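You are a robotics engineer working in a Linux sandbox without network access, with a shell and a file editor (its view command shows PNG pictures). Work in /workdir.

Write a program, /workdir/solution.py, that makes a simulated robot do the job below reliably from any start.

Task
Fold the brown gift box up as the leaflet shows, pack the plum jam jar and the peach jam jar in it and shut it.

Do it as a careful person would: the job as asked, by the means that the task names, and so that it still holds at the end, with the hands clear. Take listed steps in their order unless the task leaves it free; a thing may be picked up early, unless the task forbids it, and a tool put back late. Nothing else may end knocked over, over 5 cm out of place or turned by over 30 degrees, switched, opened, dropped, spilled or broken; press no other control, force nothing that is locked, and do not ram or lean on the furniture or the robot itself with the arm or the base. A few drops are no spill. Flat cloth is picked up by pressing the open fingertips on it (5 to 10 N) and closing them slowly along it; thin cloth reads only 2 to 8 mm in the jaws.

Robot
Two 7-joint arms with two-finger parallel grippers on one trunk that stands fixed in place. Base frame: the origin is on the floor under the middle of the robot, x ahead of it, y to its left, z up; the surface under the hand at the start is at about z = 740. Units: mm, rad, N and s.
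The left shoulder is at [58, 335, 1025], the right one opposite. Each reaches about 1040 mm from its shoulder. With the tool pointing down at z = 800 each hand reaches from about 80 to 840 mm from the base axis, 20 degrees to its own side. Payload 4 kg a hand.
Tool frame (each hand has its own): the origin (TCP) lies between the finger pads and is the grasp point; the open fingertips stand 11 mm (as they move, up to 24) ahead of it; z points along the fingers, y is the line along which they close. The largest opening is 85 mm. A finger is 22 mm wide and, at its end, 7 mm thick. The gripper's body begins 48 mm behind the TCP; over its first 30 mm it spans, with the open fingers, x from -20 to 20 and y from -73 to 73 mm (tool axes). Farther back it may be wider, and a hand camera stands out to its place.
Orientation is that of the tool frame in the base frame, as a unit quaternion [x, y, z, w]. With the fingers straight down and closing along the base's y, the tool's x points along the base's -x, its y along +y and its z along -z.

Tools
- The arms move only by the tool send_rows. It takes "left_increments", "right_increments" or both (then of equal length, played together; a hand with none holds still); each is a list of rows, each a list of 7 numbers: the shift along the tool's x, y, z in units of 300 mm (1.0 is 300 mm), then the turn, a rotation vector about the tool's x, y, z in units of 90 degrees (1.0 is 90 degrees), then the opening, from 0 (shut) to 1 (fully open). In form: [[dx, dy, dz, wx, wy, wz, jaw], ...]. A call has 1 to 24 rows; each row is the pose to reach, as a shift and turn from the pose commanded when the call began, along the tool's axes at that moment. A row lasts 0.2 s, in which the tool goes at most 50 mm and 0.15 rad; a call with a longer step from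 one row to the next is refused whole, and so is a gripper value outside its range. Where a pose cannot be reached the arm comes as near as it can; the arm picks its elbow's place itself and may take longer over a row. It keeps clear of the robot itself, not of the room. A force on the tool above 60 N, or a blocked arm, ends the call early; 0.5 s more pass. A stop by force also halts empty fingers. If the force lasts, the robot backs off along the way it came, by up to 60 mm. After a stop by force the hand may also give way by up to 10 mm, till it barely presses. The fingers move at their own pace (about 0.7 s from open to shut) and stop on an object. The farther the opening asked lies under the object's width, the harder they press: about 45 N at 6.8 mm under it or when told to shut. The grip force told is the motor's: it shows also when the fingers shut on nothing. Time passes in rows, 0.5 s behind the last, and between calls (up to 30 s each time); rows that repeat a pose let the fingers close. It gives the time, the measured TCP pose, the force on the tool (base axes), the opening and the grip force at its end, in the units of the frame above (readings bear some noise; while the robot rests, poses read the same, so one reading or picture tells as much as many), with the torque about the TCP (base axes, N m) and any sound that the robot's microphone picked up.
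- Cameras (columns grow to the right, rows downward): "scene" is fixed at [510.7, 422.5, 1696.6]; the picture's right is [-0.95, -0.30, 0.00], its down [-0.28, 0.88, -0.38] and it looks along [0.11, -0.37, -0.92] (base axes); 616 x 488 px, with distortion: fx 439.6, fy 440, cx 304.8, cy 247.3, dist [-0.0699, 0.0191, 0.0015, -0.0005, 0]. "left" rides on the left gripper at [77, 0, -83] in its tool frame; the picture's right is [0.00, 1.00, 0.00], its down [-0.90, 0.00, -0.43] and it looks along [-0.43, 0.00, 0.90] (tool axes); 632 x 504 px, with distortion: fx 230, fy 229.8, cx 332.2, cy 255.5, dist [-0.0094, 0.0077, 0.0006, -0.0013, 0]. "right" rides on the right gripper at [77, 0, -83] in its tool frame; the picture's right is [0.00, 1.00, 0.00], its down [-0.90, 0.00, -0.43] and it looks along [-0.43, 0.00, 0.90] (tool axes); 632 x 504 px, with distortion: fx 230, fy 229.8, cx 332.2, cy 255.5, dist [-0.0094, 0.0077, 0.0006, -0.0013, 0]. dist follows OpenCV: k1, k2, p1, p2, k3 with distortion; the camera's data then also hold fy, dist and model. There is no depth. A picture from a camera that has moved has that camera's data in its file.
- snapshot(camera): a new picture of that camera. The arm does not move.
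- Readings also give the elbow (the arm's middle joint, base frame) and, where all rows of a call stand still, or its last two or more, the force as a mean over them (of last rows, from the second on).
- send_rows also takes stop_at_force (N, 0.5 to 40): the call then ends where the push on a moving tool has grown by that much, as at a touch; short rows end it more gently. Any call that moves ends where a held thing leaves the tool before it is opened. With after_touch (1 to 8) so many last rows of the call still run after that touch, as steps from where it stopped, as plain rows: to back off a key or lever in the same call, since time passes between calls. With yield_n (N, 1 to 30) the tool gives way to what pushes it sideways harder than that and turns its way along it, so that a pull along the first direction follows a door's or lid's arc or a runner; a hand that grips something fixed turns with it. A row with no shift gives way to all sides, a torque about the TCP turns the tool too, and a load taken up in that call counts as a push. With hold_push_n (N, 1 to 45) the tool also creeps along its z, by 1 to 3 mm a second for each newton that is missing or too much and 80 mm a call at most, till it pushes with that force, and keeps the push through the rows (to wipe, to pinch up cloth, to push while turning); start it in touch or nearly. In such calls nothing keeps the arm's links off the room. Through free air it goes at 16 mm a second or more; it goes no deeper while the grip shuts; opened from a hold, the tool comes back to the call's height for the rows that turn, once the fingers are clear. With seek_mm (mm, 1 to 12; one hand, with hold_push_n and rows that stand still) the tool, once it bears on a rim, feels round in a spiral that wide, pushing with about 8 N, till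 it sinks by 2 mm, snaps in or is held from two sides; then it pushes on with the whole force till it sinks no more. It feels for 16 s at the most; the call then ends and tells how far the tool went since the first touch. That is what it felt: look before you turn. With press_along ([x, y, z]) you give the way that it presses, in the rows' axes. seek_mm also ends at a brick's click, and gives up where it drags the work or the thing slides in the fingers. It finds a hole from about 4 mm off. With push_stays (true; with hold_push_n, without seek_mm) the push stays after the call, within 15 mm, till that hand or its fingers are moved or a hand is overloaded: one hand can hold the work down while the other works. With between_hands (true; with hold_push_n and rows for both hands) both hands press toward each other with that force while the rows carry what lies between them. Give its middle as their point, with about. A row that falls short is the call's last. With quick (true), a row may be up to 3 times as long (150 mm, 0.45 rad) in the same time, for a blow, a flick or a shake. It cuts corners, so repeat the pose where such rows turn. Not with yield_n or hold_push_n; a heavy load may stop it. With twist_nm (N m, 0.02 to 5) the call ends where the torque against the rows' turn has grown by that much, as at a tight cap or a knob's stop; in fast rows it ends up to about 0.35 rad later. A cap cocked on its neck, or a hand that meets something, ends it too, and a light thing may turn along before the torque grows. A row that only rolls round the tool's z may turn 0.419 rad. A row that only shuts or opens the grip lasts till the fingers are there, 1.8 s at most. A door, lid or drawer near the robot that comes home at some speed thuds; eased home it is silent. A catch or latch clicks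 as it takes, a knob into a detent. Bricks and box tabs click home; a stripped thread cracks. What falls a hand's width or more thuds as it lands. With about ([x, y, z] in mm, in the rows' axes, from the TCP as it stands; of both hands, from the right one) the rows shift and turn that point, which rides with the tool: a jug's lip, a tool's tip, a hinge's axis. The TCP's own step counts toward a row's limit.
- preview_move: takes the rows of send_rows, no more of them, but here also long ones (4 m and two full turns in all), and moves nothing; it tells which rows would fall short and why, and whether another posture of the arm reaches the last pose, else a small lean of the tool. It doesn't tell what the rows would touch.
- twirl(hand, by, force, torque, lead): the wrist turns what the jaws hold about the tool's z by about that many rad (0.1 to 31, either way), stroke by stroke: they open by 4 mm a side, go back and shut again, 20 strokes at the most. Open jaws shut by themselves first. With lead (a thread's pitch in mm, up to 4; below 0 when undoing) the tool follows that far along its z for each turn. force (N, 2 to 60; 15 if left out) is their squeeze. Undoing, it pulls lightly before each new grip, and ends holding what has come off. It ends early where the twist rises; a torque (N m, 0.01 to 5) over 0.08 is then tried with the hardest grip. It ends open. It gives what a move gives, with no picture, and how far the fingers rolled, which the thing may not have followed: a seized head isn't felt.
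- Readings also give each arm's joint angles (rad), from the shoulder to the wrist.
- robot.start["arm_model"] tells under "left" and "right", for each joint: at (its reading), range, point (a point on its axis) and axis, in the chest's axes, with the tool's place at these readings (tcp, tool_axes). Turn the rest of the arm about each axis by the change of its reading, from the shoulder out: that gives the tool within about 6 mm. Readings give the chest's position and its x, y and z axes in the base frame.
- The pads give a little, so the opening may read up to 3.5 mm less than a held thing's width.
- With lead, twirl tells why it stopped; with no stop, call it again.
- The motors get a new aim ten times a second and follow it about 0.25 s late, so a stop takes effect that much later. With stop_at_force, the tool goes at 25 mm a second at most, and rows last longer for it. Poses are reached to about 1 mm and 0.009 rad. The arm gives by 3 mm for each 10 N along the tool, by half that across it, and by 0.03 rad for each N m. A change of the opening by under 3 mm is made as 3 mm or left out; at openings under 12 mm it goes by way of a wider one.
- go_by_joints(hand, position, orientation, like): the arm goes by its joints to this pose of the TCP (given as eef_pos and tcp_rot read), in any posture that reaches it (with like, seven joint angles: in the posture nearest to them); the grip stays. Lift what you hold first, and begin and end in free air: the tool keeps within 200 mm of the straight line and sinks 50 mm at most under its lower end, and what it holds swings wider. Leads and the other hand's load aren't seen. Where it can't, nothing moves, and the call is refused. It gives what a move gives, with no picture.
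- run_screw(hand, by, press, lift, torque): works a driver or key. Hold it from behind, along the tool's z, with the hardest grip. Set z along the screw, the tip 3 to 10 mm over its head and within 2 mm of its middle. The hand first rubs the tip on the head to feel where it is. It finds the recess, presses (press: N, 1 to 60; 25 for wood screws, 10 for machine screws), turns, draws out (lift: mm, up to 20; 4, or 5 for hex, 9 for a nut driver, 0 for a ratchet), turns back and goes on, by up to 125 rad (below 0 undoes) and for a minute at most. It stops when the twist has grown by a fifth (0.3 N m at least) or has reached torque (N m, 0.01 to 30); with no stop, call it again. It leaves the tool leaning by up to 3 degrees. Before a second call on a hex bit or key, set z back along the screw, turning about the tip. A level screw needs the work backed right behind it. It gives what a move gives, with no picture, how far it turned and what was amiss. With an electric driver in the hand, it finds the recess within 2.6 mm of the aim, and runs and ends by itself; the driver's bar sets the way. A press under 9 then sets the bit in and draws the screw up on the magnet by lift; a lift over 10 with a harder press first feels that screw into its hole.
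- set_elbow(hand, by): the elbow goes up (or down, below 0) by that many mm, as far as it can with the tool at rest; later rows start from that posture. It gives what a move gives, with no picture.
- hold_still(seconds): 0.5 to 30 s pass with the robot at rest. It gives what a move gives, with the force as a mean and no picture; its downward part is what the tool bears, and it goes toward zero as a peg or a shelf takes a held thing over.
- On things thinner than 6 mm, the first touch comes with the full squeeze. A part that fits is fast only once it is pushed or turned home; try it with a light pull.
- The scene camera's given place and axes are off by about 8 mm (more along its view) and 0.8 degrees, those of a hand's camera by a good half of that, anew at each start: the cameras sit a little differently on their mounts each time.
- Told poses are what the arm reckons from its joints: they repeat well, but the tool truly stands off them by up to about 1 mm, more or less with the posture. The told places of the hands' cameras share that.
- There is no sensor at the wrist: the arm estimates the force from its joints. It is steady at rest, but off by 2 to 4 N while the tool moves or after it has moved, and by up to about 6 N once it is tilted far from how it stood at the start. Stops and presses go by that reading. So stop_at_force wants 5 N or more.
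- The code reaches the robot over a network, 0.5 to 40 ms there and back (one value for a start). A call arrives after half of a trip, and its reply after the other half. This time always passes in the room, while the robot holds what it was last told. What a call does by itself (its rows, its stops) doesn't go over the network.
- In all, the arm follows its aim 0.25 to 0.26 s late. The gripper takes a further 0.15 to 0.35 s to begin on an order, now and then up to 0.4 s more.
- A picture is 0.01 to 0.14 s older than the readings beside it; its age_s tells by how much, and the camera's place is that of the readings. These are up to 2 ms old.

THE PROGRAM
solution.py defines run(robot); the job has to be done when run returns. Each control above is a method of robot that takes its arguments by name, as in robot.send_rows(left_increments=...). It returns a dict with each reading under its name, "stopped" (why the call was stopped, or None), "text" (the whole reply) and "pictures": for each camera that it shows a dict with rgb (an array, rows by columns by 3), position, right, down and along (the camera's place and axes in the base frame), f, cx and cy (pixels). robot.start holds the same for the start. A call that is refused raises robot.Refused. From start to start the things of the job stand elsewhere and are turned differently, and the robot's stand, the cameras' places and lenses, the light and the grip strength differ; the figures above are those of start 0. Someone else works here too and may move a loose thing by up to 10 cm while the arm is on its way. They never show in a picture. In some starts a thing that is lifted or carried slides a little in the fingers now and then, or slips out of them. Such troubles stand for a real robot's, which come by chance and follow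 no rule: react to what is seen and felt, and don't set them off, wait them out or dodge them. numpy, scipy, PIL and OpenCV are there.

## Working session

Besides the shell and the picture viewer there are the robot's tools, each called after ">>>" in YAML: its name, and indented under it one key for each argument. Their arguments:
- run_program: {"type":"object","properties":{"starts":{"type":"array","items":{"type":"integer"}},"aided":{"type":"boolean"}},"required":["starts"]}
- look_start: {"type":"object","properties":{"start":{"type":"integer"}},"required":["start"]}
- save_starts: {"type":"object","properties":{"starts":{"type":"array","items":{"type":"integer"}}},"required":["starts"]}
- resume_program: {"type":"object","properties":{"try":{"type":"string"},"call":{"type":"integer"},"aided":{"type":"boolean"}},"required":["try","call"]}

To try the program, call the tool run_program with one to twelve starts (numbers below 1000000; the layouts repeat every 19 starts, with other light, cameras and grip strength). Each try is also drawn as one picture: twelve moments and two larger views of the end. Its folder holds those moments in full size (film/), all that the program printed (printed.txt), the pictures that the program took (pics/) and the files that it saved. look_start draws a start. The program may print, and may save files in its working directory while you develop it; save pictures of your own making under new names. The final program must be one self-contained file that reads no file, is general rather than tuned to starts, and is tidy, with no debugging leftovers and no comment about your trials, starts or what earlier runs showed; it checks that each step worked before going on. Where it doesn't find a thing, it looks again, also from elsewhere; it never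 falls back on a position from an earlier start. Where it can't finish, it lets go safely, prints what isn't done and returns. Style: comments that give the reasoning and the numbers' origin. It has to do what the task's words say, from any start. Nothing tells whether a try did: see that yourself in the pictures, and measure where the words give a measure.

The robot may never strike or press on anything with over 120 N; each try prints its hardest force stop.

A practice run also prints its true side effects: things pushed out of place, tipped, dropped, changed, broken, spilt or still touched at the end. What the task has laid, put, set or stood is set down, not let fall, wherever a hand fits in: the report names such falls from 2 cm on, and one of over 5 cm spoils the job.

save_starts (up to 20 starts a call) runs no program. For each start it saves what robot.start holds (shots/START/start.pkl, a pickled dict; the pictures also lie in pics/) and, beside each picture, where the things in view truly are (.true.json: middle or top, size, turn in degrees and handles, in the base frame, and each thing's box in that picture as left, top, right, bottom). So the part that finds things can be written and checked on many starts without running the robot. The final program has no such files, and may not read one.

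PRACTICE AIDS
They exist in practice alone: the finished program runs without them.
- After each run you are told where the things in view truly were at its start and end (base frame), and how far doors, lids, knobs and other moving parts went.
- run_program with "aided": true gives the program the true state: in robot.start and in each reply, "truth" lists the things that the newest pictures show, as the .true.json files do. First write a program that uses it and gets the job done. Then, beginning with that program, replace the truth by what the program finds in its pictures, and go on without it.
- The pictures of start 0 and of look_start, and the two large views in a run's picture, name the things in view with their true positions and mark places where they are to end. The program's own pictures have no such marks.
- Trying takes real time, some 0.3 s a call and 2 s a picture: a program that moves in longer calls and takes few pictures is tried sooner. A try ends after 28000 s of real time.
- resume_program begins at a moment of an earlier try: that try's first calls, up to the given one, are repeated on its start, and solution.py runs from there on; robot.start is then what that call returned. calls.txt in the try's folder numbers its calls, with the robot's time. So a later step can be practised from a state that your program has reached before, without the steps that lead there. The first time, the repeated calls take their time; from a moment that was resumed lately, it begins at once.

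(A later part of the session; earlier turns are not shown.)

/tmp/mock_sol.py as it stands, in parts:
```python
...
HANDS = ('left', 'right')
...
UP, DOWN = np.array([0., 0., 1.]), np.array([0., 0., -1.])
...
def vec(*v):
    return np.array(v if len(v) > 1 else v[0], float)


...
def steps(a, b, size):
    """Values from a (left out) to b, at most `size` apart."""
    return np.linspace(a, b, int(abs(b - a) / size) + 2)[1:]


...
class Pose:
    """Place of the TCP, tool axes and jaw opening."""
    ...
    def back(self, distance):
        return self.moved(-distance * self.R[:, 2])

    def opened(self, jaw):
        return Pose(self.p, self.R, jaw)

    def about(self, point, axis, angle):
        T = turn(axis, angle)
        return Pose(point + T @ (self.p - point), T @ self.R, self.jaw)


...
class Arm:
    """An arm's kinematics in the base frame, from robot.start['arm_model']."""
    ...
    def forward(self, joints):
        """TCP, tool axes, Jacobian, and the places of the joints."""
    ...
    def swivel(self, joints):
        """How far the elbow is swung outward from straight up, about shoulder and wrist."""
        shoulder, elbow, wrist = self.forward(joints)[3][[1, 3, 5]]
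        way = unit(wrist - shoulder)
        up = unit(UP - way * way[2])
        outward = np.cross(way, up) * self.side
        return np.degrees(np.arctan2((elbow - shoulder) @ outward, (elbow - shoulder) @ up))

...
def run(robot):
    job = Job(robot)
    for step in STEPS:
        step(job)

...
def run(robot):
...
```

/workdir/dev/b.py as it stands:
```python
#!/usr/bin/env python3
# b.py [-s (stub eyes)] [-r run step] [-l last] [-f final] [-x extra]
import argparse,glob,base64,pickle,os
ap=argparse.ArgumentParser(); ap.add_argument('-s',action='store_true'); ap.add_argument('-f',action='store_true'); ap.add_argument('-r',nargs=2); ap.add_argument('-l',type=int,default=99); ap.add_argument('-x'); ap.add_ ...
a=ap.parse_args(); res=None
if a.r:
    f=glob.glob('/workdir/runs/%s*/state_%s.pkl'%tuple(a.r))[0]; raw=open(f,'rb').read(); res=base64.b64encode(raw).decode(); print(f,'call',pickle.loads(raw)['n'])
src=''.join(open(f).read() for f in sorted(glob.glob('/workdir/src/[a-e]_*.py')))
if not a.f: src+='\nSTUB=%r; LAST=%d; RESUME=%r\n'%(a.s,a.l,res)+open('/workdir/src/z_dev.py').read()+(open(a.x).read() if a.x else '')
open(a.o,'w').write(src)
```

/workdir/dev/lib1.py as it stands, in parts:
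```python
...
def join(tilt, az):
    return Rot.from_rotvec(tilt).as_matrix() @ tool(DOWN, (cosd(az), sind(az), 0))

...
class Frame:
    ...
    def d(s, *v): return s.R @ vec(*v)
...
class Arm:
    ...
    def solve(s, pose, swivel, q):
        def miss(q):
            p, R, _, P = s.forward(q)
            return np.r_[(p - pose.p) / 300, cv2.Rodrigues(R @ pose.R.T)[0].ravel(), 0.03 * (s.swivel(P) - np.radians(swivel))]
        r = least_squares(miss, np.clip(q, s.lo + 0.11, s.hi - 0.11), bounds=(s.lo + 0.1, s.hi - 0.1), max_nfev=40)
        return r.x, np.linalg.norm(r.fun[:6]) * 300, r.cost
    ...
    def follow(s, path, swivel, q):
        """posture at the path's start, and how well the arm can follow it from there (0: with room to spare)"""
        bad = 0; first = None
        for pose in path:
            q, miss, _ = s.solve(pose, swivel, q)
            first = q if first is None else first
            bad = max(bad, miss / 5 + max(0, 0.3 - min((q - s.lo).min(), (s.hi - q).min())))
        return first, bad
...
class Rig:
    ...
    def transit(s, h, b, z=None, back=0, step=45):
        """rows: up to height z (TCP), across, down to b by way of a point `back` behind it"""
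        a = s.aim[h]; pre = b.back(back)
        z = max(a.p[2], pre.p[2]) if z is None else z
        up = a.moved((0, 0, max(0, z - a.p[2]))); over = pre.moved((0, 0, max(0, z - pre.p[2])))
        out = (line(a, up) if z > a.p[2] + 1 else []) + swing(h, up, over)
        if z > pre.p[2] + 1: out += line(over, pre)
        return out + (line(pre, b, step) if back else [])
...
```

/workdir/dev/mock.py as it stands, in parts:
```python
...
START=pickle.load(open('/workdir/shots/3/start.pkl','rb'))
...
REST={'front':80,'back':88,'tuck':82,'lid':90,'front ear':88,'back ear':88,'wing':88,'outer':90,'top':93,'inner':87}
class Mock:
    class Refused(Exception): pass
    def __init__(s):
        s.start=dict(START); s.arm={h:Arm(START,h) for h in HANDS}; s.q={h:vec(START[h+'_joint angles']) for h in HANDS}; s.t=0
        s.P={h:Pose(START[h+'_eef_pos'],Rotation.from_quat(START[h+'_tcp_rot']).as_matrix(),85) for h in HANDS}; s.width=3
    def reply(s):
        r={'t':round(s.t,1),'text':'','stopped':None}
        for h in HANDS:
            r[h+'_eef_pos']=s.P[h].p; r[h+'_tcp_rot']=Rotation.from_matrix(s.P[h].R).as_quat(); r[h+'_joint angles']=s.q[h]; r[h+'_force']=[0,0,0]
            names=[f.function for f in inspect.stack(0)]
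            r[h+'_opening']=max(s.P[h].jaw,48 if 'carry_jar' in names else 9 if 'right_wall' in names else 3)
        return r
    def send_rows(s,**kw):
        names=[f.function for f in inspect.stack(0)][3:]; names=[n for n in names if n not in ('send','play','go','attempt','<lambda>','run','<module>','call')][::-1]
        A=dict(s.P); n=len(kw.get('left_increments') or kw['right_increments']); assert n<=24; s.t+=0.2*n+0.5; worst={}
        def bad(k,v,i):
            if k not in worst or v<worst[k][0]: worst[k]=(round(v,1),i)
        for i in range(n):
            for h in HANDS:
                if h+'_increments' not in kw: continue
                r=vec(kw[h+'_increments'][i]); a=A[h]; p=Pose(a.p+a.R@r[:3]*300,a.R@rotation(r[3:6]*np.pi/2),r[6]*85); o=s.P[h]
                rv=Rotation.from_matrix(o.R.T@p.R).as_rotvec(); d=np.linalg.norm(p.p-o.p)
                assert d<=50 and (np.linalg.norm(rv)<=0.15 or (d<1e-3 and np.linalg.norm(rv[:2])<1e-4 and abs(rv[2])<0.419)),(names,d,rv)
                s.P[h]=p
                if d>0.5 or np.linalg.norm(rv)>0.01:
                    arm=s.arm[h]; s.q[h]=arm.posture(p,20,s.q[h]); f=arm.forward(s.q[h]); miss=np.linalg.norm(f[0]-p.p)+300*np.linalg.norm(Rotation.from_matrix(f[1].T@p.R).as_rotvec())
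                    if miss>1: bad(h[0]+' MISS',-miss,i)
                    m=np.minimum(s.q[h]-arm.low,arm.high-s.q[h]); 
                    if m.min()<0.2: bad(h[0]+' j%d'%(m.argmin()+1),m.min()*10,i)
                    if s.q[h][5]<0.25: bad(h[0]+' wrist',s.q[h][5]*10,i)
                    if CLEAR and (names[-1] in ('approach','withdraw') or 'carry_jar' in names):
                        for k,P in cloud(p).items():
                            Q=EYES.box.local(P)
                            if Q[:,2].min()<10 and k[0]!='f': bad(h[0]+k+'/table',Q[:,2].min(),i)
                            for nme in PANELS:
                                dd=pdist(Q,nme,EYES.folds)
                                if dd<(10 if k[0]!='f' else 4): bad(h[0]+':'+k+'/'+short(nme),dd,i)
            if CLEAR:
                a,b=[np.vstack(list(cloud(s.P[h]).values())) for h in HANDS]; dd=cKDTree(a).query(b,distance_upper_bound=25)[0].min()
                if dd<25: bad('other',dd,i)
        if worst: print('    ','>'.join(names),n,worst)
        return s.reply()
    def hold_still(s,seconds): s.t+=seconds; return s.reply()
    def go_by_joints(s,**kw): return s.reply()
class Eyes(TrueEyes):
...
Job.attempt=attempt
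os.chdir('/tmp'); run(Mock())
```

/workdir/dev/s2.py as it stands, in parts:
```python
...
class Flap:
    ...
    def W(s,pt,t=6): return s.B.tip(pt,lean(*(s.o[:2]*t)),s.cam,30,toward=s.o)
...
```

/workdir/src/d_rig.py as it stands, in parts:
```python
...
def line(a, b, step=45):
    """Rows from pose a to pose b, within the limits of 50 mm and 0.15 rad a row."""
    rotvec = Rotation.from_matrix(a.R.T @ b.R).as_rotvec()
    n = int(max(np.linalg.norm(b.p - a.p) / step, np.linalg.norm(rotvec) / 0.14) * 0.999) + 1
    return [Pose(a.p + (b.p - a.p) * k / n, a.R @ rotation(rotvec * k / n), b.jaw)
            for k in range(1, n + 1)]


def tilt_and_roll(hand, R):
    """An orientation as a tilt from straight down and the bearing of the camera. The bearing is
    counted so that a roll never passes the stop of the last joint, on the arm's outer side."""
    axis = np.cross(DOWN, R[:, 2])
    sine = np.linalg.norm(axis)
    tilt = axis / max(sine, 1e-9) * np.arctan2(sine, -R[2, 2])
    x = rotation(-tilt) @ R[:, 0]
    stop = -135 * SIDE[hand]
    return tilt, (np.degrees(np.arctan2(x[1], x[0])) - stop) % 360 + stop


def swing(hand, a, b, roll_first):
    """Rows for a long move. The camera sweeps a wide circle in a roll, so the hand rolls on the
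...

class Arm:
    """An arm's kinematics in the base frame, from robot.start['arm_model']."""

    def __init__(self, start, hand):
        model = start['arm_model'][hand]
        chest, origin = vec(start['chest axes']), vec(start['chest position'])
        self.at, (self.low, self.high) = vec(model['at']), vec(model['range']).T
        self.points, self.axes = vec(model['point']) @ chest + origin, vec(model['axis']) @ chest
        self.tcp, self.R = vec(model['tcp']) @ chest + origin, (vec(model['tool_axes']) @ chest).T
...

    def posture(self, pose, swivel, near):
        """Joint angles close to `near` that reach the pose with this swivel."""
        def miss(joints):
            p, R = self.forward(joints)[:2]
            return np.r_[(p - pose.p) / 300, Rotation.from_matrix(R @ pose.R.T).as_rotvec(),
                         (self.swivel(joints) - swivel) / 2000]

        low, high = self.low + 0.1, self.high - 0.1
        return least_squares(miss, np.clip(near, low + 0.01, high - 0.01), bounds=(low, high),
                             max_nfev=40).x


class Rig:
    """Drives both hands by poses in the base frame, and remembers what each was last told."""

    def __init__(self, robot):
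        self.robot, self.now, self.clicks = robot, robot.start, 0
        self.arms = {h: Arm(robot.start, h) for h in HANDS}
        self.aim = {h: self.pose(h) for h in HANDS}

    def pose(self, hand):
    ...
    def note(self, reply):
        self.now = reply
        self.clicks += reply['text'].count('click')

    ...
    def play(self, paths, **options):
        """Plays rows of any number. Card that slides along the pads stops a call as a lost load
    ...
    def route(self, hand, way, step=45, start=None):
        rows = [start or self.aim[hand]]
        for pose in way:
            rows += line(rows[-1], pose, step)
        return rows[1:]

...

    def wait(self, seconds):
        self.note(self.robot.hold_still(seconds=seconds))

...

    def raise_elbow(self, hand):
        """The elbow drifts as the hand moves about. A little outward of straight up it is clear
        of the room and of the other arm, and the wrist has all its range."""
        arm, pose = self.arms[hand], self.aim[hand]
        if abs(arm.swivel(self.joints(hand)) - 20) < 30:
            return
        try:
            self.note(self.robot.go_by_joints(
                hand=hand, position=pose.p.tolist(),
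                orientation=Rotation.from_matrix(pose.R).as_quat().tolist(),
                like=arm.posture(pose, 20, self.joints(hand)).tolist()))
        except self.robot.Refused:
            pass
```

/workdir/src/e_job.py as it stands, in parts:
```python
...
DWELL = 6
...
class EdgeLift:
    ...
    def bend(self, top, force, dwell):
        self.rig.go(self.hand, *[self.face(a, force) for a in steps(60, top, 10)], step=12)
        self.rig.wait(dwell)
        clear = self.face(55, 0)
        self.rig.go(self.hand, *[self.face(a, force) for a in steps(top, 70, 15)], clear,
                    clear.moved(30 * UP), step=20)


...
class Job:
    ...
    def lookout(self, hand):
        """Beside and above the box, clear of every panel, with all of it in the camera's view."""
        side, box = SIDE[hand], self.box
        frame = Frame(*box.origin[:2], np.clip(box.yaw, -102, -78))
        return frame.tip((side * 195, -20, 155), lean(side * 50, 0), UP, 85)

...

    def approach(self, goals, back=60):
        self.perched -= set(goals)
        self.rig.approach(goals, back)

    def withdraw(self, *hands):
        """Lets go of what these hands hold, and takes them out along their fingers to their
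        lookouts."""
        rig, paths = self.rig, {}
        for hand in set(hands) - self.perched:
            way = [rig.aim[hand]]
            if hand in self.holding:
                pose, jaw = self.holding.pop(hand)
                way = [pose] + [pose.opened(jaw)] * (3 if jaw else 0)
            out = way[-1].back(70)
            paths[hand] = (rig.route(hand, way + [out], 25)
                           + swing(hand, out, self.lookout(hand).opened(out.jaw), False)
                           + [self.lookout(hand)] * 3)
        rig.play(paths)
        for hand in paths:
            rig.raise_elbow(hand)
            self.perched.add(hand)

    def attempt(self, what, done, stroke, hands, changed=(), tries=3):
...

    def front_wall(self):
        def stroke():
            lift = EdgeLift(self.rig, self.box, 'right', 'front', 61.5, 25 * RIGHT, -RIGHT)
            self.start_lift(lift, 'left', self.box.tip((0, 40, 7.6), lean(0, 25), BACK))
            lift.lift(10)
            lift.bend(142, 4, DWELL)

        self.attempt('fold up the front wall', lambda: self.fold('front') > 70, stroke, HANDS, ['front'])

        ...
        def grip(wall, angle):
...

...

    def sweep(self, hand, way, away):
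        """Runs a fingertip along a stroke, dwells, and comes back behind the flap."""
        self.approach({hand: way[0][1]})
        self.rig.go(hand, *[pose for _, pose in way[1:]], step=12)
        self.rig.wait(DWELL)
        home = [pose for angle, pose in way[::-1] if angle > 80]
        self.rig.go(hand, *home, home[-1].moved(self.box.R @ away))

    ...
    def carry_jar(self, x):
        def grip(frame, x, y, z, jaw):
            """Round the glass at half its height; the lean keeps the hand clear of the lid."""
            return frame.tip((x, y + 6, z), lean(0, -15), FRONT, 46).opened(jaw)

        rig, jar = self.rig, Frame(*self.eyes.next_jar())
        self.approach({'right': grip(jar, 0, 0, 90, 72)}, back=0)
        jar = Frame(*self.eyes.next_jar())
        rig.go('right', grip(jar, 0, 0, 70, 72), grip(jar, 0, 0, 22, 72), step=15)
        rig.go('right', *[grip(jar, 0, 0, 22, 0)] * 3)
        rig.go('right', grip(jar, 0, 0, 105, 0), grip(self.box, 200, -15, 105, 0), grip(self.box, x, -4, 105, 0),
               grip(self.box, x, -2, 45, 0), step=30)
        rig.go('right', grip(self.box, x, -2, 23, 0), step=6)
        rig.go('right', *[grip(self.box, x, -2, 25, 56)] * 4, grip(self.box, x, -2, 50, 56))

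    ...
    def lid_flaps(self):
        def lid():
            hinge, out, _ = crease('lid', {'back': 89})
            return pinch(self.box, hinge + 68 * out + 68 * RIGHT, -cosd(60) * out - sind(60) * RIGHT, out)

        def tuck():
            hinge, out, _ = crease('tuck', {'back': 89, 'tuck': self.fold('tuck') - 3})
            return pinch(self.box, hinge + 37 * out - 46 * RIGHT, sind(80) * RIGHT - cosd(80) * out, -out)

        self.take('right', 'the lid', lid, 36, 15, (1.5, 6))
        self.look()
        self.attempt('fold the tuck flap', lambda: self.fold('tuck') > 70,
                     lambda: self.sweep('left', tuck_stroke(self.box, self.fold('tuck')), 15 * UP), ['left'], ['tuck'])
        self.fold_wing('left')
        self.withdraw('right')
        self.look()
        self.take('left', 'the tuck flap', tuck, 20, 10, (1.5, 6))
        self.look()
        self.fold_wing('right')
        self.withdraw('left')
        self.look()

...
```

```bash
cd /workdir; cat > dev/sw.py <<'E'
# joint margins of every stroke against the elbow's swivel (closed-form SRS approximation, normal wrist branch)
import sys
args=sys.argv[1:]; sys.argv=['','572','196','-90',args[0],args[1],'0']
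src=open('/workdir/dev/mock.py').read().replace("os.chdir('/tmp'); run(Mock())","")
src=src.replace("s.P[h]=p\n","s.P[h]=p; ROWS.append((h,'>'.join(n for n in names if n not in ('st','stroke')).replace('approach>approach','approach'),p)); continue\n")
ROWS=[]; exec(src); os.chdir('/tmp')
import io,contextlib
with contextlib.redirect_stdout(io.StringIO()): run(Mock())
SW=(-40,-20,0,20,40,60)
def ik(arm,p,sw,q):
    for _ in range(30):
        t,R,J,P=arm.forward(q); s0=arm.swivel(q); e=np.r_[p.p-t,Rotation.from_matrix(p.R@R.T).as_rotvec()*300,(sw-s0)*5]
        if np.abs(e).max()<0.5: return q,True
        g=np.zeros(7)
        for i in range(3): d=np.zeros(7); d[i]=1e-4; g[i]=(arm.swivel(q+d)-s0)/1e-4
        M=np.vstack([J[:3],J[3:]*300,g*5]); dq=np.linalg.solve(M.T@M+np.eye(7)*4,M.T@e); q=q+dq*min(1,0.4/np.abs(dq).max())
    return q,False
wrap=lambda a:(a+np.pi)%(2*np.pi)-np.pi
for h in HANDS:
    arm=Arm(START,h); groups=[]
    for hh,n,p in ROWS:
        if hh!=h: continue
        if not groups or groups[-1][0]!=n: groups.append((n,[]))
        groups[-1][1].append(p)
    Q={sw:vec(START[h+'_joint angles']) for sw in SW}
    print(h,' '*44,'   '.join('sw%-4d j5  j6min j7   '%sw for sw in SW))
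    for n,ps in groups:
        if n.endswith(('withdraw','approach')): ps=ps[-1:]
        out=[]
        for sw in SW:
            L=[]; ok=True
            for p in ps[::3]+ps[-1:]:
                q,o=ik(arm,p,sw,Q[sw]); ok&=o; q=wrap(q)
                if q[5]<0: q[4]+=np.pi; q[5]*=-1; q[6]+=np.pi; q=wrap(q)
                if o: Q[sw]=q
                L.append(q)
            L=np.array(L); j7=np.unwrap(L[:,6]); j7=(j7+2.6)%(2*np.pi)-2.6
            flag='' if ok else 'X'
            if np.abs(j7).max()>2.9: flag+='7'
            if L[:,5].max()>1.9: flag+='6'
            if L[:,5].min()<0.2: flag+='s'
            if np.abs(L[:,1]).max()>2.05: flag+='2'
            if L[:,3].max()>2.4: flag+='4'
            out.append('%4.1f %3.1f %4.1f..%4.1f%-3s'%(L[np.abs(L[:,4]).argmax(),4],L[:,5].min(),j7.min(),j7.max(),flag))
        if not n.endswith('withdraw') or n.startswith('front_wall'): print('%-44s'%n[-44:],' | '.join(out))
E
time python3 dev/sw.py 490 -92
```

```text
left                                              sw-40  j5  j6min j7      sw-20  j5  j6min j7      sw0    j5  j6min j7      sw20   j5  j6min j7      sw40   j5  j6min j7      sw60   j5  j6min j7   
survey>approach                              -1.1 1.4  1.0.. 1.0    | -0.9 1.1  0.9.. 0.9    | -0.6 0.9  0.6.. 0.6    | -0.2 0.8  0.2.. 0.2    |  0.3 0.8 -0.2..-0.2    |  0.7 1.0 -0.5..-0.5   
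square_up>drag>approach                      -1.0 1.1  2.4.. 2.4    | -0.7 0.9  2.2.. 2.2    | -0.3 0.8  1.9.. 1.9    |  0.2 0.8  1.5.. 1.5    |  0.7 0.9  1.1.. 1.1    |  1.0 1.1  0.9.. 0.9   
square_up>drag                               -1.1 1.0  2.4.. 2.7    | -0.8 0.8  2.2.. 2.5    | -0.3 0.6  1.9.. 2.0    |  0.3 0.6  1.5.. 1.5    |  0.8 0.8  1.0.. 1.1    |  1.1 1.0  0.8.. 0.9   
front_wall>start_lift>approach               -0.7 1.5  0.3.. 0.3    | -0.4 1.4  0.1.. 0.1    | -0.1 1.4 -0.1..-0.1    |  0.2 1.4 -0.3..-0.3    |  0.5 1.5 -0.5..-0.5    |  0.8 1.6 -0.7..-0.7   
front_wall>start_lift                        -0.7 1.5  0.3.. 0.3    | -0.4 1.4  0.1.. 0.1    | -0.1 1.4 -0.1..-0.1    |  0.2 1.4 -0.3..-0.3    |  0.6 1.5 -0.5..-0.5    |  0.8 1.6 -0.7..-0.7   
front_wall>withdraw                          -1.0 1.9  2.9.. 2.976  | -0.8 1.7  2.7.. 2.7    | -0.6 1.5  2.5.. 2.5    | -0.4 1.4  2.3.. 2.3    | -0.1 1.3  2.1.. 2.1    |  0.2 1.3  1.8.. 1.8   
all>swing_wall>raise_ear>start_lift>approach -1.0 1.1  0.9.. 0.9    | -0.6 0.9  0.6.. 0.6    | -0.2 0.8  0.3.. 0.3    |  0.3 0.8 -0.1..-0.1    |  0.8 0.9 -0.4..-0.4    |  1.1 1.1 -0.6..-0.6   
back_wall>swing_wall>raise_ear>start_lift    -1.0 1.1  0.9.. 0.9    | -0.6 0.9  0.6.. 0.7    | -0.2 0.7  0.3.. 0.3    |  0.3 0.8 -0.1..-0.1    |  0.8 0.9 -0.4..-0.4    |  1.1 1.1 -0.7..-0.6   
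back_wall>swing_wall>raise_ear>lift          -1.0 1.1  0.8.. 0.9    | -0.6 0.9  0.6.. 0.6    | -0.2 0.7  0.2.. 0.3    |  0.3 0.8 -0.2..-0.1    |  0.8 0.9 -0.5..-0.5    |  1.1 1.1 -0.7..-0.7   
back_wall>swing_wall>raise_ear>bend          -1.0 1.1  0.8.. 0.8    | -0.7 0.9  0.5.. 0.6    | -0.3 0.8  0.2.. 0.3    |  0.3 0.8 -0.2..-0.1    |  0.7 0.9 -0.5..-0.4    |  1.0 1.1 -0.7..-0.7   
back_wall>swing_wall>take>approach           -0.9 1.9  0.6.. 0.6    | -0.6 1.8  0.5.. 0.5    | -0.3 1.7  0.4.. 0.4    | -0.0 1.7  0.2.. 0.2    |  0.3 1.7  0.1.. 0.1    |  0.6 1.8 -0.1..-0.1   
back_wall>swing_wall>take                    -0.9 1.9  0.6.. 0.6    | -0.6 1.8  0.5.. 0.5    | -0.3 1.7  0.4.. 0.4    | -0.0 1.7  0.2.. 0.2    |  0.3 1.7  0.1.. 0.1    |  0.6 1.8 -0.1..-0.1   
back_wall>swing_wall>take>press              -0.9 1.9  0.6.. 0.6    | -0.6 1.8  0.5.. 0.5    | -0.3 1.7  0.4.. 0.4    | -0.0 1.7  0.2.. 0.2    |  0.3 1.7  0.1.. 0.1    |  0.6 1.8 -0.1..-0.1   
back_wall>swing_wall                         -1.4 1.7 -2.6.. 3.676  | -1.2 1.4 -2.4.. 3.67   | -0.9 1.1 -2.6.. 3.57   | -0.7 0.9 -2.6.. 3.77   | -0.3 0.8  0.1.. 3.37   |  0.6 0.8 -0.0.. 2.97  
right_ears>take>approach                     -1.4 1.3  3.2.. 3.27   | -1.3 1.0  3.1.. 3.17   | -1.1 0.7  3.0.. 3.07   | -0.6 0.4  2.5.. 2.5    |  0.4 0.4  1.6.. 1.6    |  1.0 0.6  1.0.. 1.0   
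right_ears>take                              -1.4 1.3  2.9.. 3.27   | -1.3 1.0  2.8.. 3.17   | -1.1 0.7  2.5.. 3.07   | -0.6 0.4  2.1.. 2.5    |  0.4 0.4  1.5.. 1.6    |  1.0 0.6  1.0.. 1.1   
right_ears>take>press                        -1.2 1.3  2.9.. 3.07   | -1.0 1.0  2.8.. 2.8    | -0.8 0.8  2.5.. 2.5    | -0.3 0.6  2.1.. 2.1    |  0.3 0.6  1.5.. 1.5    |  0.8 0.8  1.1.. 1.1   
wall>side_wall>roll>fold_ears>sweep>approach -1.3 1.8  2.7.. 2.7    | -1.0 1.5  2.6.. 2.6    | -0.8 1.3  2.5.. 2.5    | -0.5 1.2  2.3.. 2.3    | -0.1 1.1  2.0.. 2.0    |  0.3 1.2  1.8.. 1.8   
left_wall>side_wall>roll>fold_ears>sweep     -1.7 1.5  2.7.. 2.9    | -1.7 1.1  2.6.. 2.97   | -1.6 0.8  2.5.. 2.97   | -1.6 0.5  2.3.. 3.07   | -1.4 0.1  1.8.. 2.9s   |  1.5 0.2  0.1.. 1.8   
wall>side_wall>roll>fold_ears>sweep>approach -1.1 1.3  3.1.. 3.17   | -0.9 1.0  2.9.. 2.9    | -0.6 0.7  2.6.. 2.6    | -0.1 0.6  2.1.. 2.1    |  0.5 0.6  1.5.. 1.5    |  0.9 0.8  1.1.. 1.1   
left_wall>side_wall>roll>fold_ears>sweep     -1.1 1.3  2.9.. 3.17   | -0.9 1.0  2.7.. 2.9    | -0.6 0.7  2.4.. 2.6    | -0.1 0.6  2.0.. 2.1    |  0.4 0.7  1.5.. 1.7    |  0.8 0.9  1.1.. 1.4   
left_wall>side_wall>roll>approach            -1.2 1.8  1.5.. 1.5    | -1.0 1.5  1.4.. 1.4    | -0.8 1.3  1.2.. 1.2    | -0.5 1.2  1.0.. 1.0    | -0.1 1.1  0.7.. 0.7    |  0.2 1.1  0.4.. 0.4   
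left_wall>side_wall>roll                     -1.4 0.7  1.1.. 1.6    | -1.3 0.4  0.8.. 1.5    | -1.1 0.1  0.1.. 1.4s   |  1.3 0.2 -1.2.. 1.1    |  1.5 0.4 -1.4.. 0.7    |  1.6 0.5 -1.4.. 0.4   
left_wall>side_wall>press_home>approach      -1.2 0.8 -2.0..-2.0    | -0.9 0.5 -2.2..-2.2    | -0.1 0.3  3.2.. 3.27   |  0.9 0.4  2.3.. 2.3    |  1.2 0.7  2.0.. 2.0    |  1.4 1.1  1.9.. 1.9   
left_wall>side_wall>press_home>press         -1.3 0.8 -1.9..-1.9    | -1.0 0.4 -2.2..-2.2    | -0.1 0.3  3.2.. 3.27   |  0.9 0.4  2.2.. 2.3    |  1.3 0.7  2.0.. 2.0    |  1.4 1.1  1.9.. 1.9   
right_wall>take>approach                     -1.3 0.7 -1.9..-1.9    | -1.1 0.4 -2.1..-2.1    | -0.1 0.2  3.2.. 3.27   |  1.1 0.4  2.2.. 2.2    |  1.4 0.7  1.9.. 1.9    |  1.5 1.0  1.8.. 1.8   
right_wall>take                              -1.3 0.7 -1.9..-1.9    | -1.1 0.4 -2.1..-2.1    | -0.1 0.2  3.2.. 3.27   |  1.1 0.4  2.2.. 2.2    |  1.4 0.7  1.9.. 1.9    |  1.5 1.0  1.8.. 1.8   
right_wall>take>press                        -1.4 0.7 -1.9..-1.8    | -1.1 0.4 -2.1..-2.0    | -0.1 0.2  3.3.. 3.37s  |  1.1 0.4  2.1.. 2.1    |  1.4 0.7  1.9.. 1.9    |  1.5 1.0  1.8.. 1.8   
right_wall>side_wall>roll                    -1.4 0.7 -1.9..-1.6    | -1.3 0.4 -2.1..-1.7    | -1.0 0.2 -2.2.. 3.67   |  1.1 0.3 -2.5.. 3.27   |  1.4 0.4  1.9.. 2.8    |  1.5 0.7  1.8.. 2.4   
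right_wall>side_wall>roll>press              -1.4 0.7 -1.9..-1.8    | -1.1 0.4 -2.1..-2.0    | -0.1 0.2  3.3.. 3.37s  |  1.1 0.4  2.1.. 2.1    |  1.4 0.7  1.9.. 1.9    |  1.5 1.0  1.8.. 1.8   
lid_flaps>sweep>approach                     -0.8 1.4  0.5.. 0.5    | -0.5 1.3  0.3.. 0.3    | -0.2 1.2  0.0.. 0.0    |  0.1 1.2 -0.2..-0.2    |  0.5 1.3 -0.5..-0.5    |  0.8 1.4 -0.7..-0.7   
lid_flaps>sweep                              -1.0 1.1  0.5.. 0.8    | -0.7 0.8  0.3.. 0.6    | -0.3 0.6  0.0.. 0.1    |  0.3 0.6 -0.4..-0.2    |  0.8 0.8 -0.8..-0.5    |  1.1 1.0 -1.1..-0.7   
lid_flaps>fold_wing>sweep>approach           -1.3 2.0  2.6.. 2.66   | -1.1 1.8  2.6.. 2.6    | -0.9 1.6  2.4.. 2.4    | -0.6 1.4  2.3.. 2.3    | -0.3 1.3  2.1.. 2.1    |  0.1 1.3  1.8.. 1.8   
lid_flaps>fold_wing>sweep                    -1.6 1.8  2.7.. 3.076  | -1.5 1.5  2.6.. 3.07   | -1.4 1.2  2.5.. 2.97   | -1.3 0.8  2.3.. 2.9    | -1.0 0.5  2.1.. 2.7    | -0.3 0.3  1.7.. 2.0   
lid_flaps>take>approach                      -1.4 2.3  1.2.. 1.26   | -1.3 2.0  1.1.. 1.16   | -1.1 1.7  1.0.. 1.0    | -0.9 1.5  0.9.. 0.9    | -0.7 1.3  0.7.. 0.7    | -0.4 1.1  0.4.. 0.4   
lid_flaps>take                               -1.4 2.3  1.2.. 1.26   | -1.3 2.0  1.1.. 1.16   | -1.1 1.7  1.0.. 1.0    | -0.9 1.5  0.9.. 0.9    | -0.7 1.3  0.7.. 0.7    | -0.4 1.1  0.4.. 0.4   
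lid_flaps>take>press                         -1.4 2.3  1.2.. 1.26   | -1.3 2.0  1.1.. 1.16   | -1.1 1.7  1.0.. 1.0    | -0.9 1.5  0.9.. 0.9    | -0.7 1.3  0.7.. 0.7    | -0.4 1.1  0.4.. 0.4   
shut>approach                                -0.6 1.3  2.0.. 2.0    | -0.3 1.2  1.7.. 1.7    | -0.0 1.1  1.4.. 1.4    |  0.3 1.2  1.1.. 1.1    |  0.7 1.3  0.9.. 0.9    |  0.9 1.5  0.7.. 0.7   
shut                                         -0.9 0.9  2.0.. 2.2    | -0.5 0.7  1.7.. 1.9    | -0.0 0.6  1.4.. 1.4    |  0.5 0.7  0.9.. 1.1    |  0.9 0.9  0.5.. 0.9    |  1.1 1.2  0.3.. 0.7   
shut>press                                   -0.9 0.9  2.2.. 2.2    | -0.6 0.7  1.9.. 1.9    | -0.0 0.6  1.4.. 1.4    |  0.5 0.7  0.9.. 0.9    |  0.9 0.9  0.5.. 0.5    |  1.1 1.2  0.3.. 0.3   
shut                                         -0.9 0.9  2.2.. 2.2    | -0.6 0.7  1.9.. 1.9    | -0.0 0.6  1.4.. 1.4    |  0.5 0.7  0.9.. 0.9    |  0.9 0.9  0.5.. 0.6    |  1.1 1.2  0.3.. 0.3   
right                                              sw-40  j5  j6min j7      sw-20  j5  j6min j7      sw0    j5  j6min j7      sw20   j5  j6min j7      sw40   j5  j6min j7      sw60   j5  j6min j7   
survey>approach                              -1.1 1.0  0.2.. 0.2    | -0.8 0.8 -0.0..-0.0    | -0.4 0.7 -0.3..-0.3    |  0.2 0.6 -0.8..-0.8    |  0.8 0.8 -1.2..-1.2    |  1.1 1.0 -1.4..-1.4   
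square_up>drag>approach                      -1.0 1.1  1.5.. 1.5    | -0.6 1.0  1.4.. 1.4    | -0.2 0.9  1.1.. 1.1    |  0.2 0.9  0.8.. 0.8    |  0.7 1.0  0.6.. 0.6    |  1.0 1.2  0.4.. 0.4   
square_up>drag                               -1.0 1.0  1.5.. 1.5    | -0.7 0.8  1.3.. 1.4    | -0.2 0.7  1.0.. 1.1    |  0.3 0.7  0.6.. 0.8    |  0.8 0.9  0.3.. 0.6    |  1.1 1.1  0.1.. 0.4   
front_wall>start_lift>approach               -0.7 1.1  0.9.. 0.9    | -0.3 1.0  0.7.. 0.7    |  0.1 0.9  0.4.. 0.4    |  0.5 1.0  0.1.. 0.1    |  0.9 1.1 -0.0..-0.0    |  1.2 1.3 -0.2..-0.2   
front_wall>start_lift                        -0.7 1.1  0.9.. 0.9    | -0.3 0.9  0.7.. 0.7    |  0.1 0.9  0.4.. 0.4    |  0.5 1.0  0.1.. 0.1    |  0.9 1.1 -0.0..-0.0    |  1.2 1.3 -0.2..-0.2   
front_wall>lift                              -0.7 1.1  0.9.. 0.9    | -0.3 0.9  0.7.. 0.7    |  0.1 0.9  0.4.. 0.5    |  0.5 1.0  0.2.. 0.2    |  0.9 1.1 -0.0.. 0.1    |  1.2 1.3 -0.2..-0.0   
front_wall>bend                              -0.7 1.1  0.9.. 0.9    | -0.3 1.0  0.7.. 0.7    |  0.2 1.0  0.4.. 0.5    |  0.6 1.1  0.2.. 0.3    |  0.9 1.2  0.1.. 0.1    |  1.3 1.4 -0.0.. 0.0   
front_wall>withdraw                          -1.7 1.5  2.4.. 2.4    | -1.5 1.2  2.4.. 2.4    | -1.4 0.8  2.4.. 2.4    | -1.1 0.5  2.2.. 2.2    | -0.5 0.3  1.7.. 1.7    |  0.7 0.3  0.6.. 0.6   
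all>swing_wall>raise_ear>start_lift>approach -1.2 1.0  1.5.. 1.5    | -0.9 0.8  1.3.. 1.3    | -0.4 0.7  1.1.. 1.1    |  0.1 0.6  0.7.. 0.7    |  0.7 0.7  0.3.. 0.3    |  1.1 0.9  0.1.. 0.1   
back_wall>swing_wall>raise_ear>start_lift    -1.2 1.0  1.5.. 1.5    | -0.9 0.8  1.3.. 1.4    | -0.4 0.7  1.1.. 1.1    |  0.1 0.6  0.7.. 0.7    |  0.7 0.7  0.4.. 0.4    |  1.1 0.9  0.1.. 0.1   
right_ears>fold_ears>sweep>approach          -1.8 1.3  2.3.. 2.3    | -1.6 1.1  2.3.. 2.3    | -1.4 0.8  2.3.. 2.3    | -1.0 0.5  2.1.. 2.1    | -0.4 0.4  1.7.. 1.7    |  0.5 0.4  0.9.. 0.9   
right_ears>fold_ears>sweep                   -2.4 0.8  2.0.. 2.4    | -2.6 0.6  2.3.. 2.4    | -3.0 0.4  2.3.. 3.17   |  3.1 0.3 -2.5.. 3.77   |  2.6 0.2 -2.0.. 1.8    |  2.4 0.3 -1.7.. 0.9   
right_ears>fold_ears>sweep>approach          -1.5 1.0  1.9.. 1.9    | -1.3 0.7  1.8.. 1.8    | -0.9 0.4  1.6.. 1.6    |  0.1 0.3  0.7.. 0.7    |  1.0 0.4 -0.0..-0.0    |  1.3 0.7 -0.3..-0.3   
right_ears>fold_ears>sweep                   -1.5 1.0  1.9.. 2.0    | -1.3 0.7  1.8.. 1.9    | -0.9 0.4  1.5.. 1.6    | -0.1 0.3  0.8.. 1.3    |  1.0 0.4 -0.0.. 0.8    |  1.3 0.7 -0.2.. 0.5   
right_ears>take>approach                     -0.3 0.4  2.2.. 2.2    |  0.5 0.5  1.6.. 1.6    |  1.0 0.7  1.2.. 1.2    |  1.3 0.9  1.0.. 1.0    |  1.6 1.2  1.0.. 1.0    |  1.8 1.5  1.0.. 1.0   
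right_ears>take                              -0.3 0.4  2.2.. 2.2    |  0.5 0.5  1.6.. 1.6    |  1.0 0.7  1.2.. 1.2    |  1.3 0.9  1.0.. 1.0    |  1.6 1.2  1.0.. 1.0    |  1.8 1.5  1.0.. 1.0   
right_ears>take>press                        -0.3 0.4  2.2.. 2.2    |  0.5 0.5  1.6.. 1.6    |  1.0 0.6  1.2.. 1.2    |  1.3 0.9  1.0.. 1.0    |  1.6 1.2  1.0.. 1.0    |  1.8 1.4  1.0.. 1.0   
left_wall>side_wall>roll                     -2.3 0.2 -2.3.. 3.37   |  2.9 0.1 -1.0.. 1.6s   |  2.2 0.4 -0.1.. 1.2    |  2.0 0.7  0.2.. 1.0    |  2.1 1.0  0.4.. 1.0    |  2.1 1.3  0.6.. 1.0   
left_wall>side_wall>roll>press               -0.3 0.4  2.2.. 2.2    |  0.5 0.5  1.6.. 1.6    |  1.0 0.6  1.2.. 1.2    |  1.3 0.9  1.0.. 1.0    |  1.6 1.2  1.0.. 1.0    |  1.8 1.4  1.0.. 1.0   
wall>side_wall>roll>fold_ears>sweep>approach -1.9 1.3  2.3.. 2.3    | -1.8 1.0  2.4.. 2.4    | -1.7 0.7  2.5.. 2.5    | -1.5 0.4  2.5.. 2.5    | -0.7 0.1  1.8.. 1.8s   |  1.4 0.3 -0.1..-0.1   
right_wall>side_wall>roll>fold_ears>sweep    -2.4 0.8  2.0.. 2.3    | -2.6 0.6  2.4.. 2.4    | -3.0 0.5  2.5.. 3.17   |  3.1 0.3 -2.5.. 3.77   |  2.8 0.1 -2.0..-1.8s   |  2.4 0.3 -1.7..-0.6   
wall>side_wall>roll>fold_ears>sweep>approach -1.4 1.0  1.9.. 1.9    | -1.2 0.7  1.8.. 1.8    | -0.8 0.5  1.6.. 1.6    |  0.0 0.3  0.9.. 0.9    |  0.8 0.5  0.2.. 0.2    |  1.2 0.7 -0.1..-0.1   
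right_wall>side_wall>roll>fold_ears>sweep    -1.4 1.0  1.9.. 2.0    | -1.2 0.7  1.8.. 1.9    | -0.8 0.5  1.5.. 1.6    | -0.1 0.4  0.9.. 1.2    |  0.8 0.5  0.2.. 0.8    |  1.2 0.7 -0.1.. 0.5   
right_wall>side_wall>roll>approach           -2.0 1.5  1.3.. 1.3    | -2.0 1.2  1.5.. 1.5    | -2.1 0.9  1.7.. 1.7    | -2.2 0.6  1.9.. 1.9    | -2.7 0.3  2.5.. 2.5    |  2.7 0.4  3.6.. 3.67  
right_wall>side_wall>roll                    -2.2 0.8 -0.6.. 1.3    | -2.2 0.6 -0.8.. 1.5    | -2.2 0.3 -1.2.. 1.7    | -2.8 0.1 -1.5.. 2.8s   |  3.1 0.3 -2.6.. 3.37   |  2.7 0.4 -2.6.. 3.57  
right_wall>side_wall>press_home>approach     -0.6 1.0  2.6.. 2.6    | -0.2 0.9  2.3.. 2.3    |  0.2 0.9  2.0.. 2.0    |  0.7 1.0  1.7.. 1.7    |  1.0 1.2  1.6.. 1.6    |  1.3 1.4  1.5.. 1.5   
right_wall>side_wall>press_home>press        -0.6 1.0  2.6.. 2.6    | -0.2 0.9  2.3.. 2.3    |  0.2 0.9  2.0.. 2.0    |  0.7 1.0  1.7.. 1.7    |  1.0 1.1  1.6.. 1.6    |  1.3 1.4  1.5.. 1.5   
pack>carry_jar>approach                      -0.9 0.7  3.2.. 3.27   | -0.4 0.5  2.7.. 2.7    |  0.4 0.5  2.0.. 2.0    |  0.9 0.7  1.5.. 1.5    |  1.2 1.0  1.3.. 1.3    |  1.4 1.3  1.2.. 1.2   
pack>carry_jar                               -1.2 0.6  2.3.. 3.47   | -0.6 0.3  2.1.. 3.07   |  0.6 0.3  1.8.. 2.1    |  1.2 0.6  1.3.. 1.9    |  1.4 0.9  1.1.. 1.8    |  1.5 1.2  1.1.. 1.7   
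pack>carry_jar>approach                      -0.9 0.9  3.5.. 3.57   | -0.4 0.7  3.2.. 3.27   |  0.1 0.7  2.8.. 2.8    |  0.6 0.8  2.4.. 2.4    |  1.0 1.0  2.2.. 2.2    |  1.3 1.2  2.0.. 2.0   
pack>carry_jar                               -1.0 0.8  2.4.. 3.67   | -0.5 0.6  2.2.. 3.37   |  0.3 0.5  2.0.. 2.8    |  0.7 0.6  1.7.. 2.4    |  1.1 0.9  1.5.. 2.2    |  1.4 1.1  1.4.. 2.0   
lid_flaps>take>approach                      -1.9 1.5  2.2.. 2.2    | -1.7 1.2  2.3.. 2.3    | -1.6 0.9  2.3.. 2.3    | -1.3 0.6  2.3.. 2.3    | -0.9 0.4  2.0.. 2.0    |  0.1 0.3  1.2.. 1.2   
lid_flaps>take                               -1.9 1.5  2.2.. 2.2    | -1.7 1.2  2.3.. 2.3    | -1.6 0.9  2.3.. 2.3    | -1.3 0.6  2.3.. 2.3    | -0.9 0.4  2.0.. 2.0    |  0.1 0.3  1.2.. 1.2   
lid_flaps>take>press                         -1.9 1.5  2.2.. 2.2    | -1.7 1.2  2.3.. 2.3    | -1.6 0.9  2.4.. 2.4    | -1.3 0.6  2.3.. 2.3    | -0.9 0.4  2.0.. 2.1    |  0.1 0.3  1.2.. 1.2   
lid_flaps>fold_wing>sweep>approach           -1.9 1.5  2.3.. 2.3    | -1.7 1.2  2.4.. 2.4    | -1.5 1.0  2.4.. 2.4    | -1.2 0.7  2.3.. 2.3    | -0.8 0.5  2.0.. 2.0    |  0.0 0.4  1.4.. 1.4   
lid_flaps>fold_wing>sweep                    -2.7 1.2  2.3.. 2.4    | -2.8 1.0  2.4.. 2.7    | -2.9 0.8  2.4.. 3.17   | -3.1 0.5  2.3.. 3.57   | -3.1 0.2 -2.4.. 3.27   |  2.9 0.1 -1.9.. 1.4s  
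real	0m6.713s
user	0m6.538s
sys	0m0.124s
```

```bash
cd /workdir/src; python3 - <<'E'
s=open('d_rig.py').read()
a=s.index('def tilt_and_roll'); b=s.index('class Arm:')
s=s[:a]+s[b:]
a=s.index('    def posture(self'); b=s.index('class Rig:')
s=s[:a]+'''    def posture(self, pose, swivel, joints):
        """Joint angles that reach the pose with this swivel, by Newton steps from `joints`."""
        for _ in range(40):
            p, R, jacobian, _ = self.forward(joints)
            now = self.swivel(joints)
            miss = np.r_[pose.p - p, 300 * Rotation.from_matrix(pose.R @ R.T).as_rotvec(),
                         5 * (swivel - now)]
            if np.abs(miss).max() < 0.3:
                break
            slope = [(self.swivel(joints + nudge) - now) / 1e-4 for nudge in 1e-4 * np.eye(7)[:3]]
            M = np.vstack([jacobian[:3], 300 * jacobian[3:], 5 * np.r_[slope, np.zeros(4)]])
            step = np.linalg.solve(M.T @ M + 4 * np.eye(7), M.T @ miss)
            joints = joints + step * min(1, 0.4 / np.abs(step).max())
        return joints

    def usual_posture(self, pose, swivel, joints):
        """The same with the wrist bent the usual way, and within the joints' ranges."""
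        joints = self.posture(pose, swivel, joints)
        if joints[5] < 0:
            joints = joints * (1, 1, 1, 1, 1, -1, 1) + (0, 0, 0, 0, np.pi, 0, np.pi)
        joints[:6] = (joints[:6] + np.pi) % (2 * np.pi) - np.pi
        joints[6] = (joints[6] + 2.4) % (2 * np.pi) - 2.4
        return joints


'''+s[b:]
a=s.index('    def approach(self'); b=s.index('    def wait(self')
s=s[:a]+'''    def transit(self, hand, a, b):
        """Rows for a long move. The TCP goes straight; the tool turns as it would if all joints
        moved evenly, so that none of them runs into its stop."""
        arm, first = self.arms[hand], self.joints(hand)
        change = arm.usual_posture(b, best_swivel(hand, b), first) - first
        n = int(np.linalg.norm(b.p - a.p) / 45) + 1
        while True:
            turns = [a.R] + [arm.forward(first + change * k / n)[1] for k in range(1, n)] + [b.R]
            if n > 60 or np.diff([0]).size or max(angle_between(*pair) for pair in zip(turns, turns[1:])) < 0.139:
                break
            n += 1
        return self.route(hand, [Pose(a.p + (b.p - a.p) * k / n, turns[k], b.jaw) for k in range(1, n + 1)], 46, a)

    def approach(self, goals, back=60):
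        """From free air to a point behind each goal, and slowly in along the fingers."""
        self.play({h: self.transit(h, self.aim[h], goal.back(back)) for h, goal in goals.items()})
        for hand in goals:
            self.place_elbow(hand)
        if back:
            self.play({h: line(self.aim[h], goal, 15) for h, goal in goals.items()})

'''.replace(" or np.diff([0]).size","")+s[b:]
a=s.index('    def raise_elbow(self')
s=s[:a]+'''    def place_elbow(self, hand, swivel=None):
        """The elbow drifts as the hand moves about. It is brought back by the joints, in steps
        that are small enough to keep the tool within a centimetre of its place."""
        arm, pose = self.arms[hand], self.aim[hand]
        now = arm.swivel(self.joints(hand))
        swivel = best_swivel(hand, pose) if swivel is None else swivel
        if abs(swivel - now) < 22:
            return
        for between in steps(now, swivel, 40):
            like = arm.posture(pose, between, self.joints(hand))
            if (like < arm.low).any() or (like > arm.high).any():
                return
            try:
                self.note(self.robot.go_by_joints(
                    hand=hand, position=pose.p.tolist(), like=like.tolist(),
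                    orientation=Rotation.from_matrix(pose.R).as_quat().tolist()))
            except self.robot.Refused:
                return


'''
s=s.replace('''class Arm:''','''def angle_between(A, B):
    return np.arccos(np.clip((np.trace(A.T @ B) - 1) / 2, -1, 1))


def best_swivel(hand, pose):
    """Where the elbow leaves the wrist most room. The left arm works close to its shoulder and
    holds its elbow out. The right one reaches across; it holds its elbow in, unless its camera
    faces the robot, which would bring the last joint to its stop."""
    return 45 if hand == 'left' else 15 if pose.R[0, 0] < -0.5 else -20


class Arm:''')
open('d_rig.py','w').write(s)
s=open('e_job.py').read()
s=s.replace("swing(hand, out, self.lookout(hand).opened(out.jaw), False)","rig.transit(hand, out, self.lookout(hand).opened(out.jaw))")
s=s.replace('''        for hand in paths:
            rig.raise_elbow(hand)
            self.perched.add(hand)
''','''        self.perched |= set(paths)
''')
s=s.replace("lift.bend(142, 4, DWELL)","lift.bend(139, 4, DWELL)")
s=s.replace("def sweep(self, hand, way, away):","def sweep(self, hand, way, away, back=60):").replace("self.approach({hand: way[0][1]})","self.approach({hand: way[0][1]}, back)").replace("15 * UP), ['left']","15 * UP, 110), ['left']")
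s=s.replace("grip(jar, 0, 0, 22, 72)","grip(jar, 0, 0, 24, 72)").replace("grip(jar, 0, 0, 22, 0)","grip(jar, 0, 0, 24, 0)").replace("grip(self.box, x, -2, 23, 0)","grip(self.box, x, -2, 25, 0)").replace("grip(self.box, x, -2, 25, 56)","grip(self.box, x, -2, 27, 56)")
open('e_job.py','w').write(s)
s=open('../dev/mock.py').read()
s=s.replace("s.q[h]=arm.posture(p,20,s.q[h]);","s.q[h]=follow(arm,p,s.q[h]);")
s=s.replace("class Mock:",'''def follow(arm,p,q):
    for _ in range(25):
        t,R,J,P=arm.forward(q); e=np.r_[p.p-t,Rotation.from_matrix(p.R@R.T).as_rotvec()*300]
        if np.abs(e).max()<0.3: break
        M=np.vstack([J[:3],J[3:]*300]); m=np.minimum(q-arm.low,arm.high-q); W=np.diag(np.clip(m/0.5,0.02,1))
        dq=W@M.T@np.linalg.solve(M@W@M.T+np.eye(6)*25,e); q=np.clip(q+dq*min(1,0.3/np.abs(dq).max()),arm.low,arm.high)
    return q
class Mock:''')
s=s.replace("def go_by_joints(s,**kw): return s.reply()","""def go_by_joints(s,hand,like,**kw):
        q=s.q[hand]; dev=np.linalg.norm(s.arm[hand].forward((q+like)/2)[0]-s.P[hand].p); s.t+=0.5+np.abs(q-like).max()/0.25; s.q[hand]=vec(like)
        if dev>10: print('      jump deviates',round(dev))
        return s.reply()""")
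s=s.replace("worst[k]=(round(v,1),i)","worst[k]=(round(float(v),1),i)").replace("def bad(k,v,i):","def bad(k,v,i):\n            if ':f' in k and ((names[-1]=='withdraw' and i<4) or (names[-1]=='approach' and i==n-1 and n<7)): return")
open('../dev/mock.py','w').write(s)
E
cd /workdir; time python3 dev/mock.py 572 196 -90 490 -92 1 2>&1 | cut -c1-250
```

```text
STEP 0 survey [0] t=0.0
   jump[2] right [-0.41, 0.49, -0.02, 1.56, -0.56, 1.39, 2.15] t 6.4
   jump[3] right [0.02, 0.54, 0.66, 1.58, -0.8, 1.58, 2.38] t 9.6
      jump deviates 34
   jump[5] left [-0.98, 0.79, -1.17, 1.69, 0.43, 0.85, -0.25] t 16.5
STEP 1 square_up [5] t=16.5
STEP 2 front_wall [9] t=28.9
     front_wall>st>stroke>bend 9 {'other': (1.9, 8)}
     front_wall>st>stroke>bend 8 {'other': (7.6, 0)}
STEP 3 back_wall [17] t=54.6
     back_wall>st>swing_wall>withdraw 23 {'r:link/FRO': (5.5, 0)}
     back_wall>st>swing_wall>take>approach>approach 15 {'l j6': (1.1, 14)}
     back_wall>st>swing_wall>take>approach>approach 4 {'l j6': (1.7, 0)}
STEP 4 right_ears [34] t=101.0
      jump deviates 13
   jump[36] left [-1.16, 0.85, -1.13, 2.13, 0.38, 0.57, 1.55] t 104.8
      jump deviates 40
   jump[53] right [0.95, 0.84, -0.33, 1.59, 1.19, 0.91, 1.09] t 148.9
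     right_ears>withdraw 14 {'l:link/FRO': (5.8, 0), 'l:f+/FRO': (1.0, 4)}
STEP 5 left_wall [57] t=156.1
     left_wall>side_wall>st>roll>fold_ears>st>sweep 13 {'l wrist': (0.2, 12)}
     left_wall>side_wall>st>roll>fold_ears>st>sweep 7 {'l wrist': (0.6, 1)}
     left_wall>side_wall>st>roll 20 {'l wrist': (1.2, 19)}
     left_wall>side_wall>st>roll 10 {'l wrist': (1.2, 0)}
     left_wall>side_wall>st>roll 6 {'l wrist': (2.1, 3)}
      jump deviates 39
   jump[80] left [-0.87, 0.71, -1.35, 2.11, 1.08, 0.89, 2.1] t 219.3
STEP 6 right_wall [84] t=228.6
     right_wall>withdraw 24 {'r:link/rFE': (0.3, 0), 'other': (16.6, 12)}
     right_wall>side_wall>st>roll>fold_ears>st>sweep>approach>approach 9 {'r wrist': (1.5, 8)}
      jump deviates 45
   jump[92] right [0.2, 0.82, -0.21, 1.83, -1.45, 0.55, 2.4] t 249.7
      jump deviates 20
   jump[93] right [0.67, 0.85, 0.49, 1.85, -1.68, 1.02, 2.4] t 253.0
      jump deviates 17
   jump[115] right [0.81, 0.79, -0.34, 1.25, 0.52, 1.06, 1.83] t 312.1
     right_wall>withdraw 24 {'l:link/lO': (9.2, 0), 'l:link/lT': (7.8, 0)}
STEP 7 pack [122] t=328.5
     pack>st>carry_jar 5 {'r:link/lO': (8.3, 0), 'r:link/lT': (4.2, 0), 'r:link/lI': (4.5, 0)}
     pack>withdraw 24 {'r:cam/TUC': (-1.3, 12), 'r:link/TUC': (1.2, 15)}
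     pack>st>carry_jar 5 {'r:link/rO': (8.0, 0), 'r:link/rT': (4.0, 0), 'r:link/rI': (4.7, 0)}
     pack>withdraw 24 {'r:cam/TUC': (5.4, 9), 'r:link/TUC': (7.2, 13)}
STEP 8 lid_flaps [138] t=367.5
      jump deviates 32
   jump[140] right [0.15, 0.83, -0.24, 1.66, -1.34, 0.82, 2.3] t 372.7
      jump deviates 21
   jump[141] right [0.6, 0.85, 0.49, 1.68, -1.66, 1.28, 2.34] t 376.1
     lid_flaps>take>approach>approach 4 {'r:body/rW': (9.0, 3)}
   jump[146] left [-0.42, 0.74, -1.09, 1.09, 0.48, 1.57, -0.45] t 385.6
   jump[153] left [-0.97, 1.41, -1.27, 1.04, 0.23, 1.49, 1.73] t 406.9
   jump[154] left [-0.88, 1.24, -0.83, 1.05, -0.18, 1.49, 1.99] t 409.1
     lid_flaps>fold_wing>st>sweep>approach>approach 4 {'l:link/lW': (4.3, 3)}
     lid_flaps>withdraw 13 {'r:link/rW': (-0.7, 0), 'r:body/rW': (9.0, 0)}
     lid_flaps>take>approach>approach 4 {'l:link/lW': (2.2, 3)}
     lid_flaps>fold_wing>st>sweep>approach>approach 4 {'r:link/rW': (4.6, 3)}
     lid_flaps>withdraw 24 {'l:link/lW': (7.0, 0)}
STEP 9 shut [172] t=456.1
   jump[174] left [-0.39, 0.72, -1.17, 1.37, 0.66, 1.47, 0.86] t 461.0
DONE 481.4 clicks 0
real	0m11.414s
user	0m10.659s
sys	0m0.205s
```

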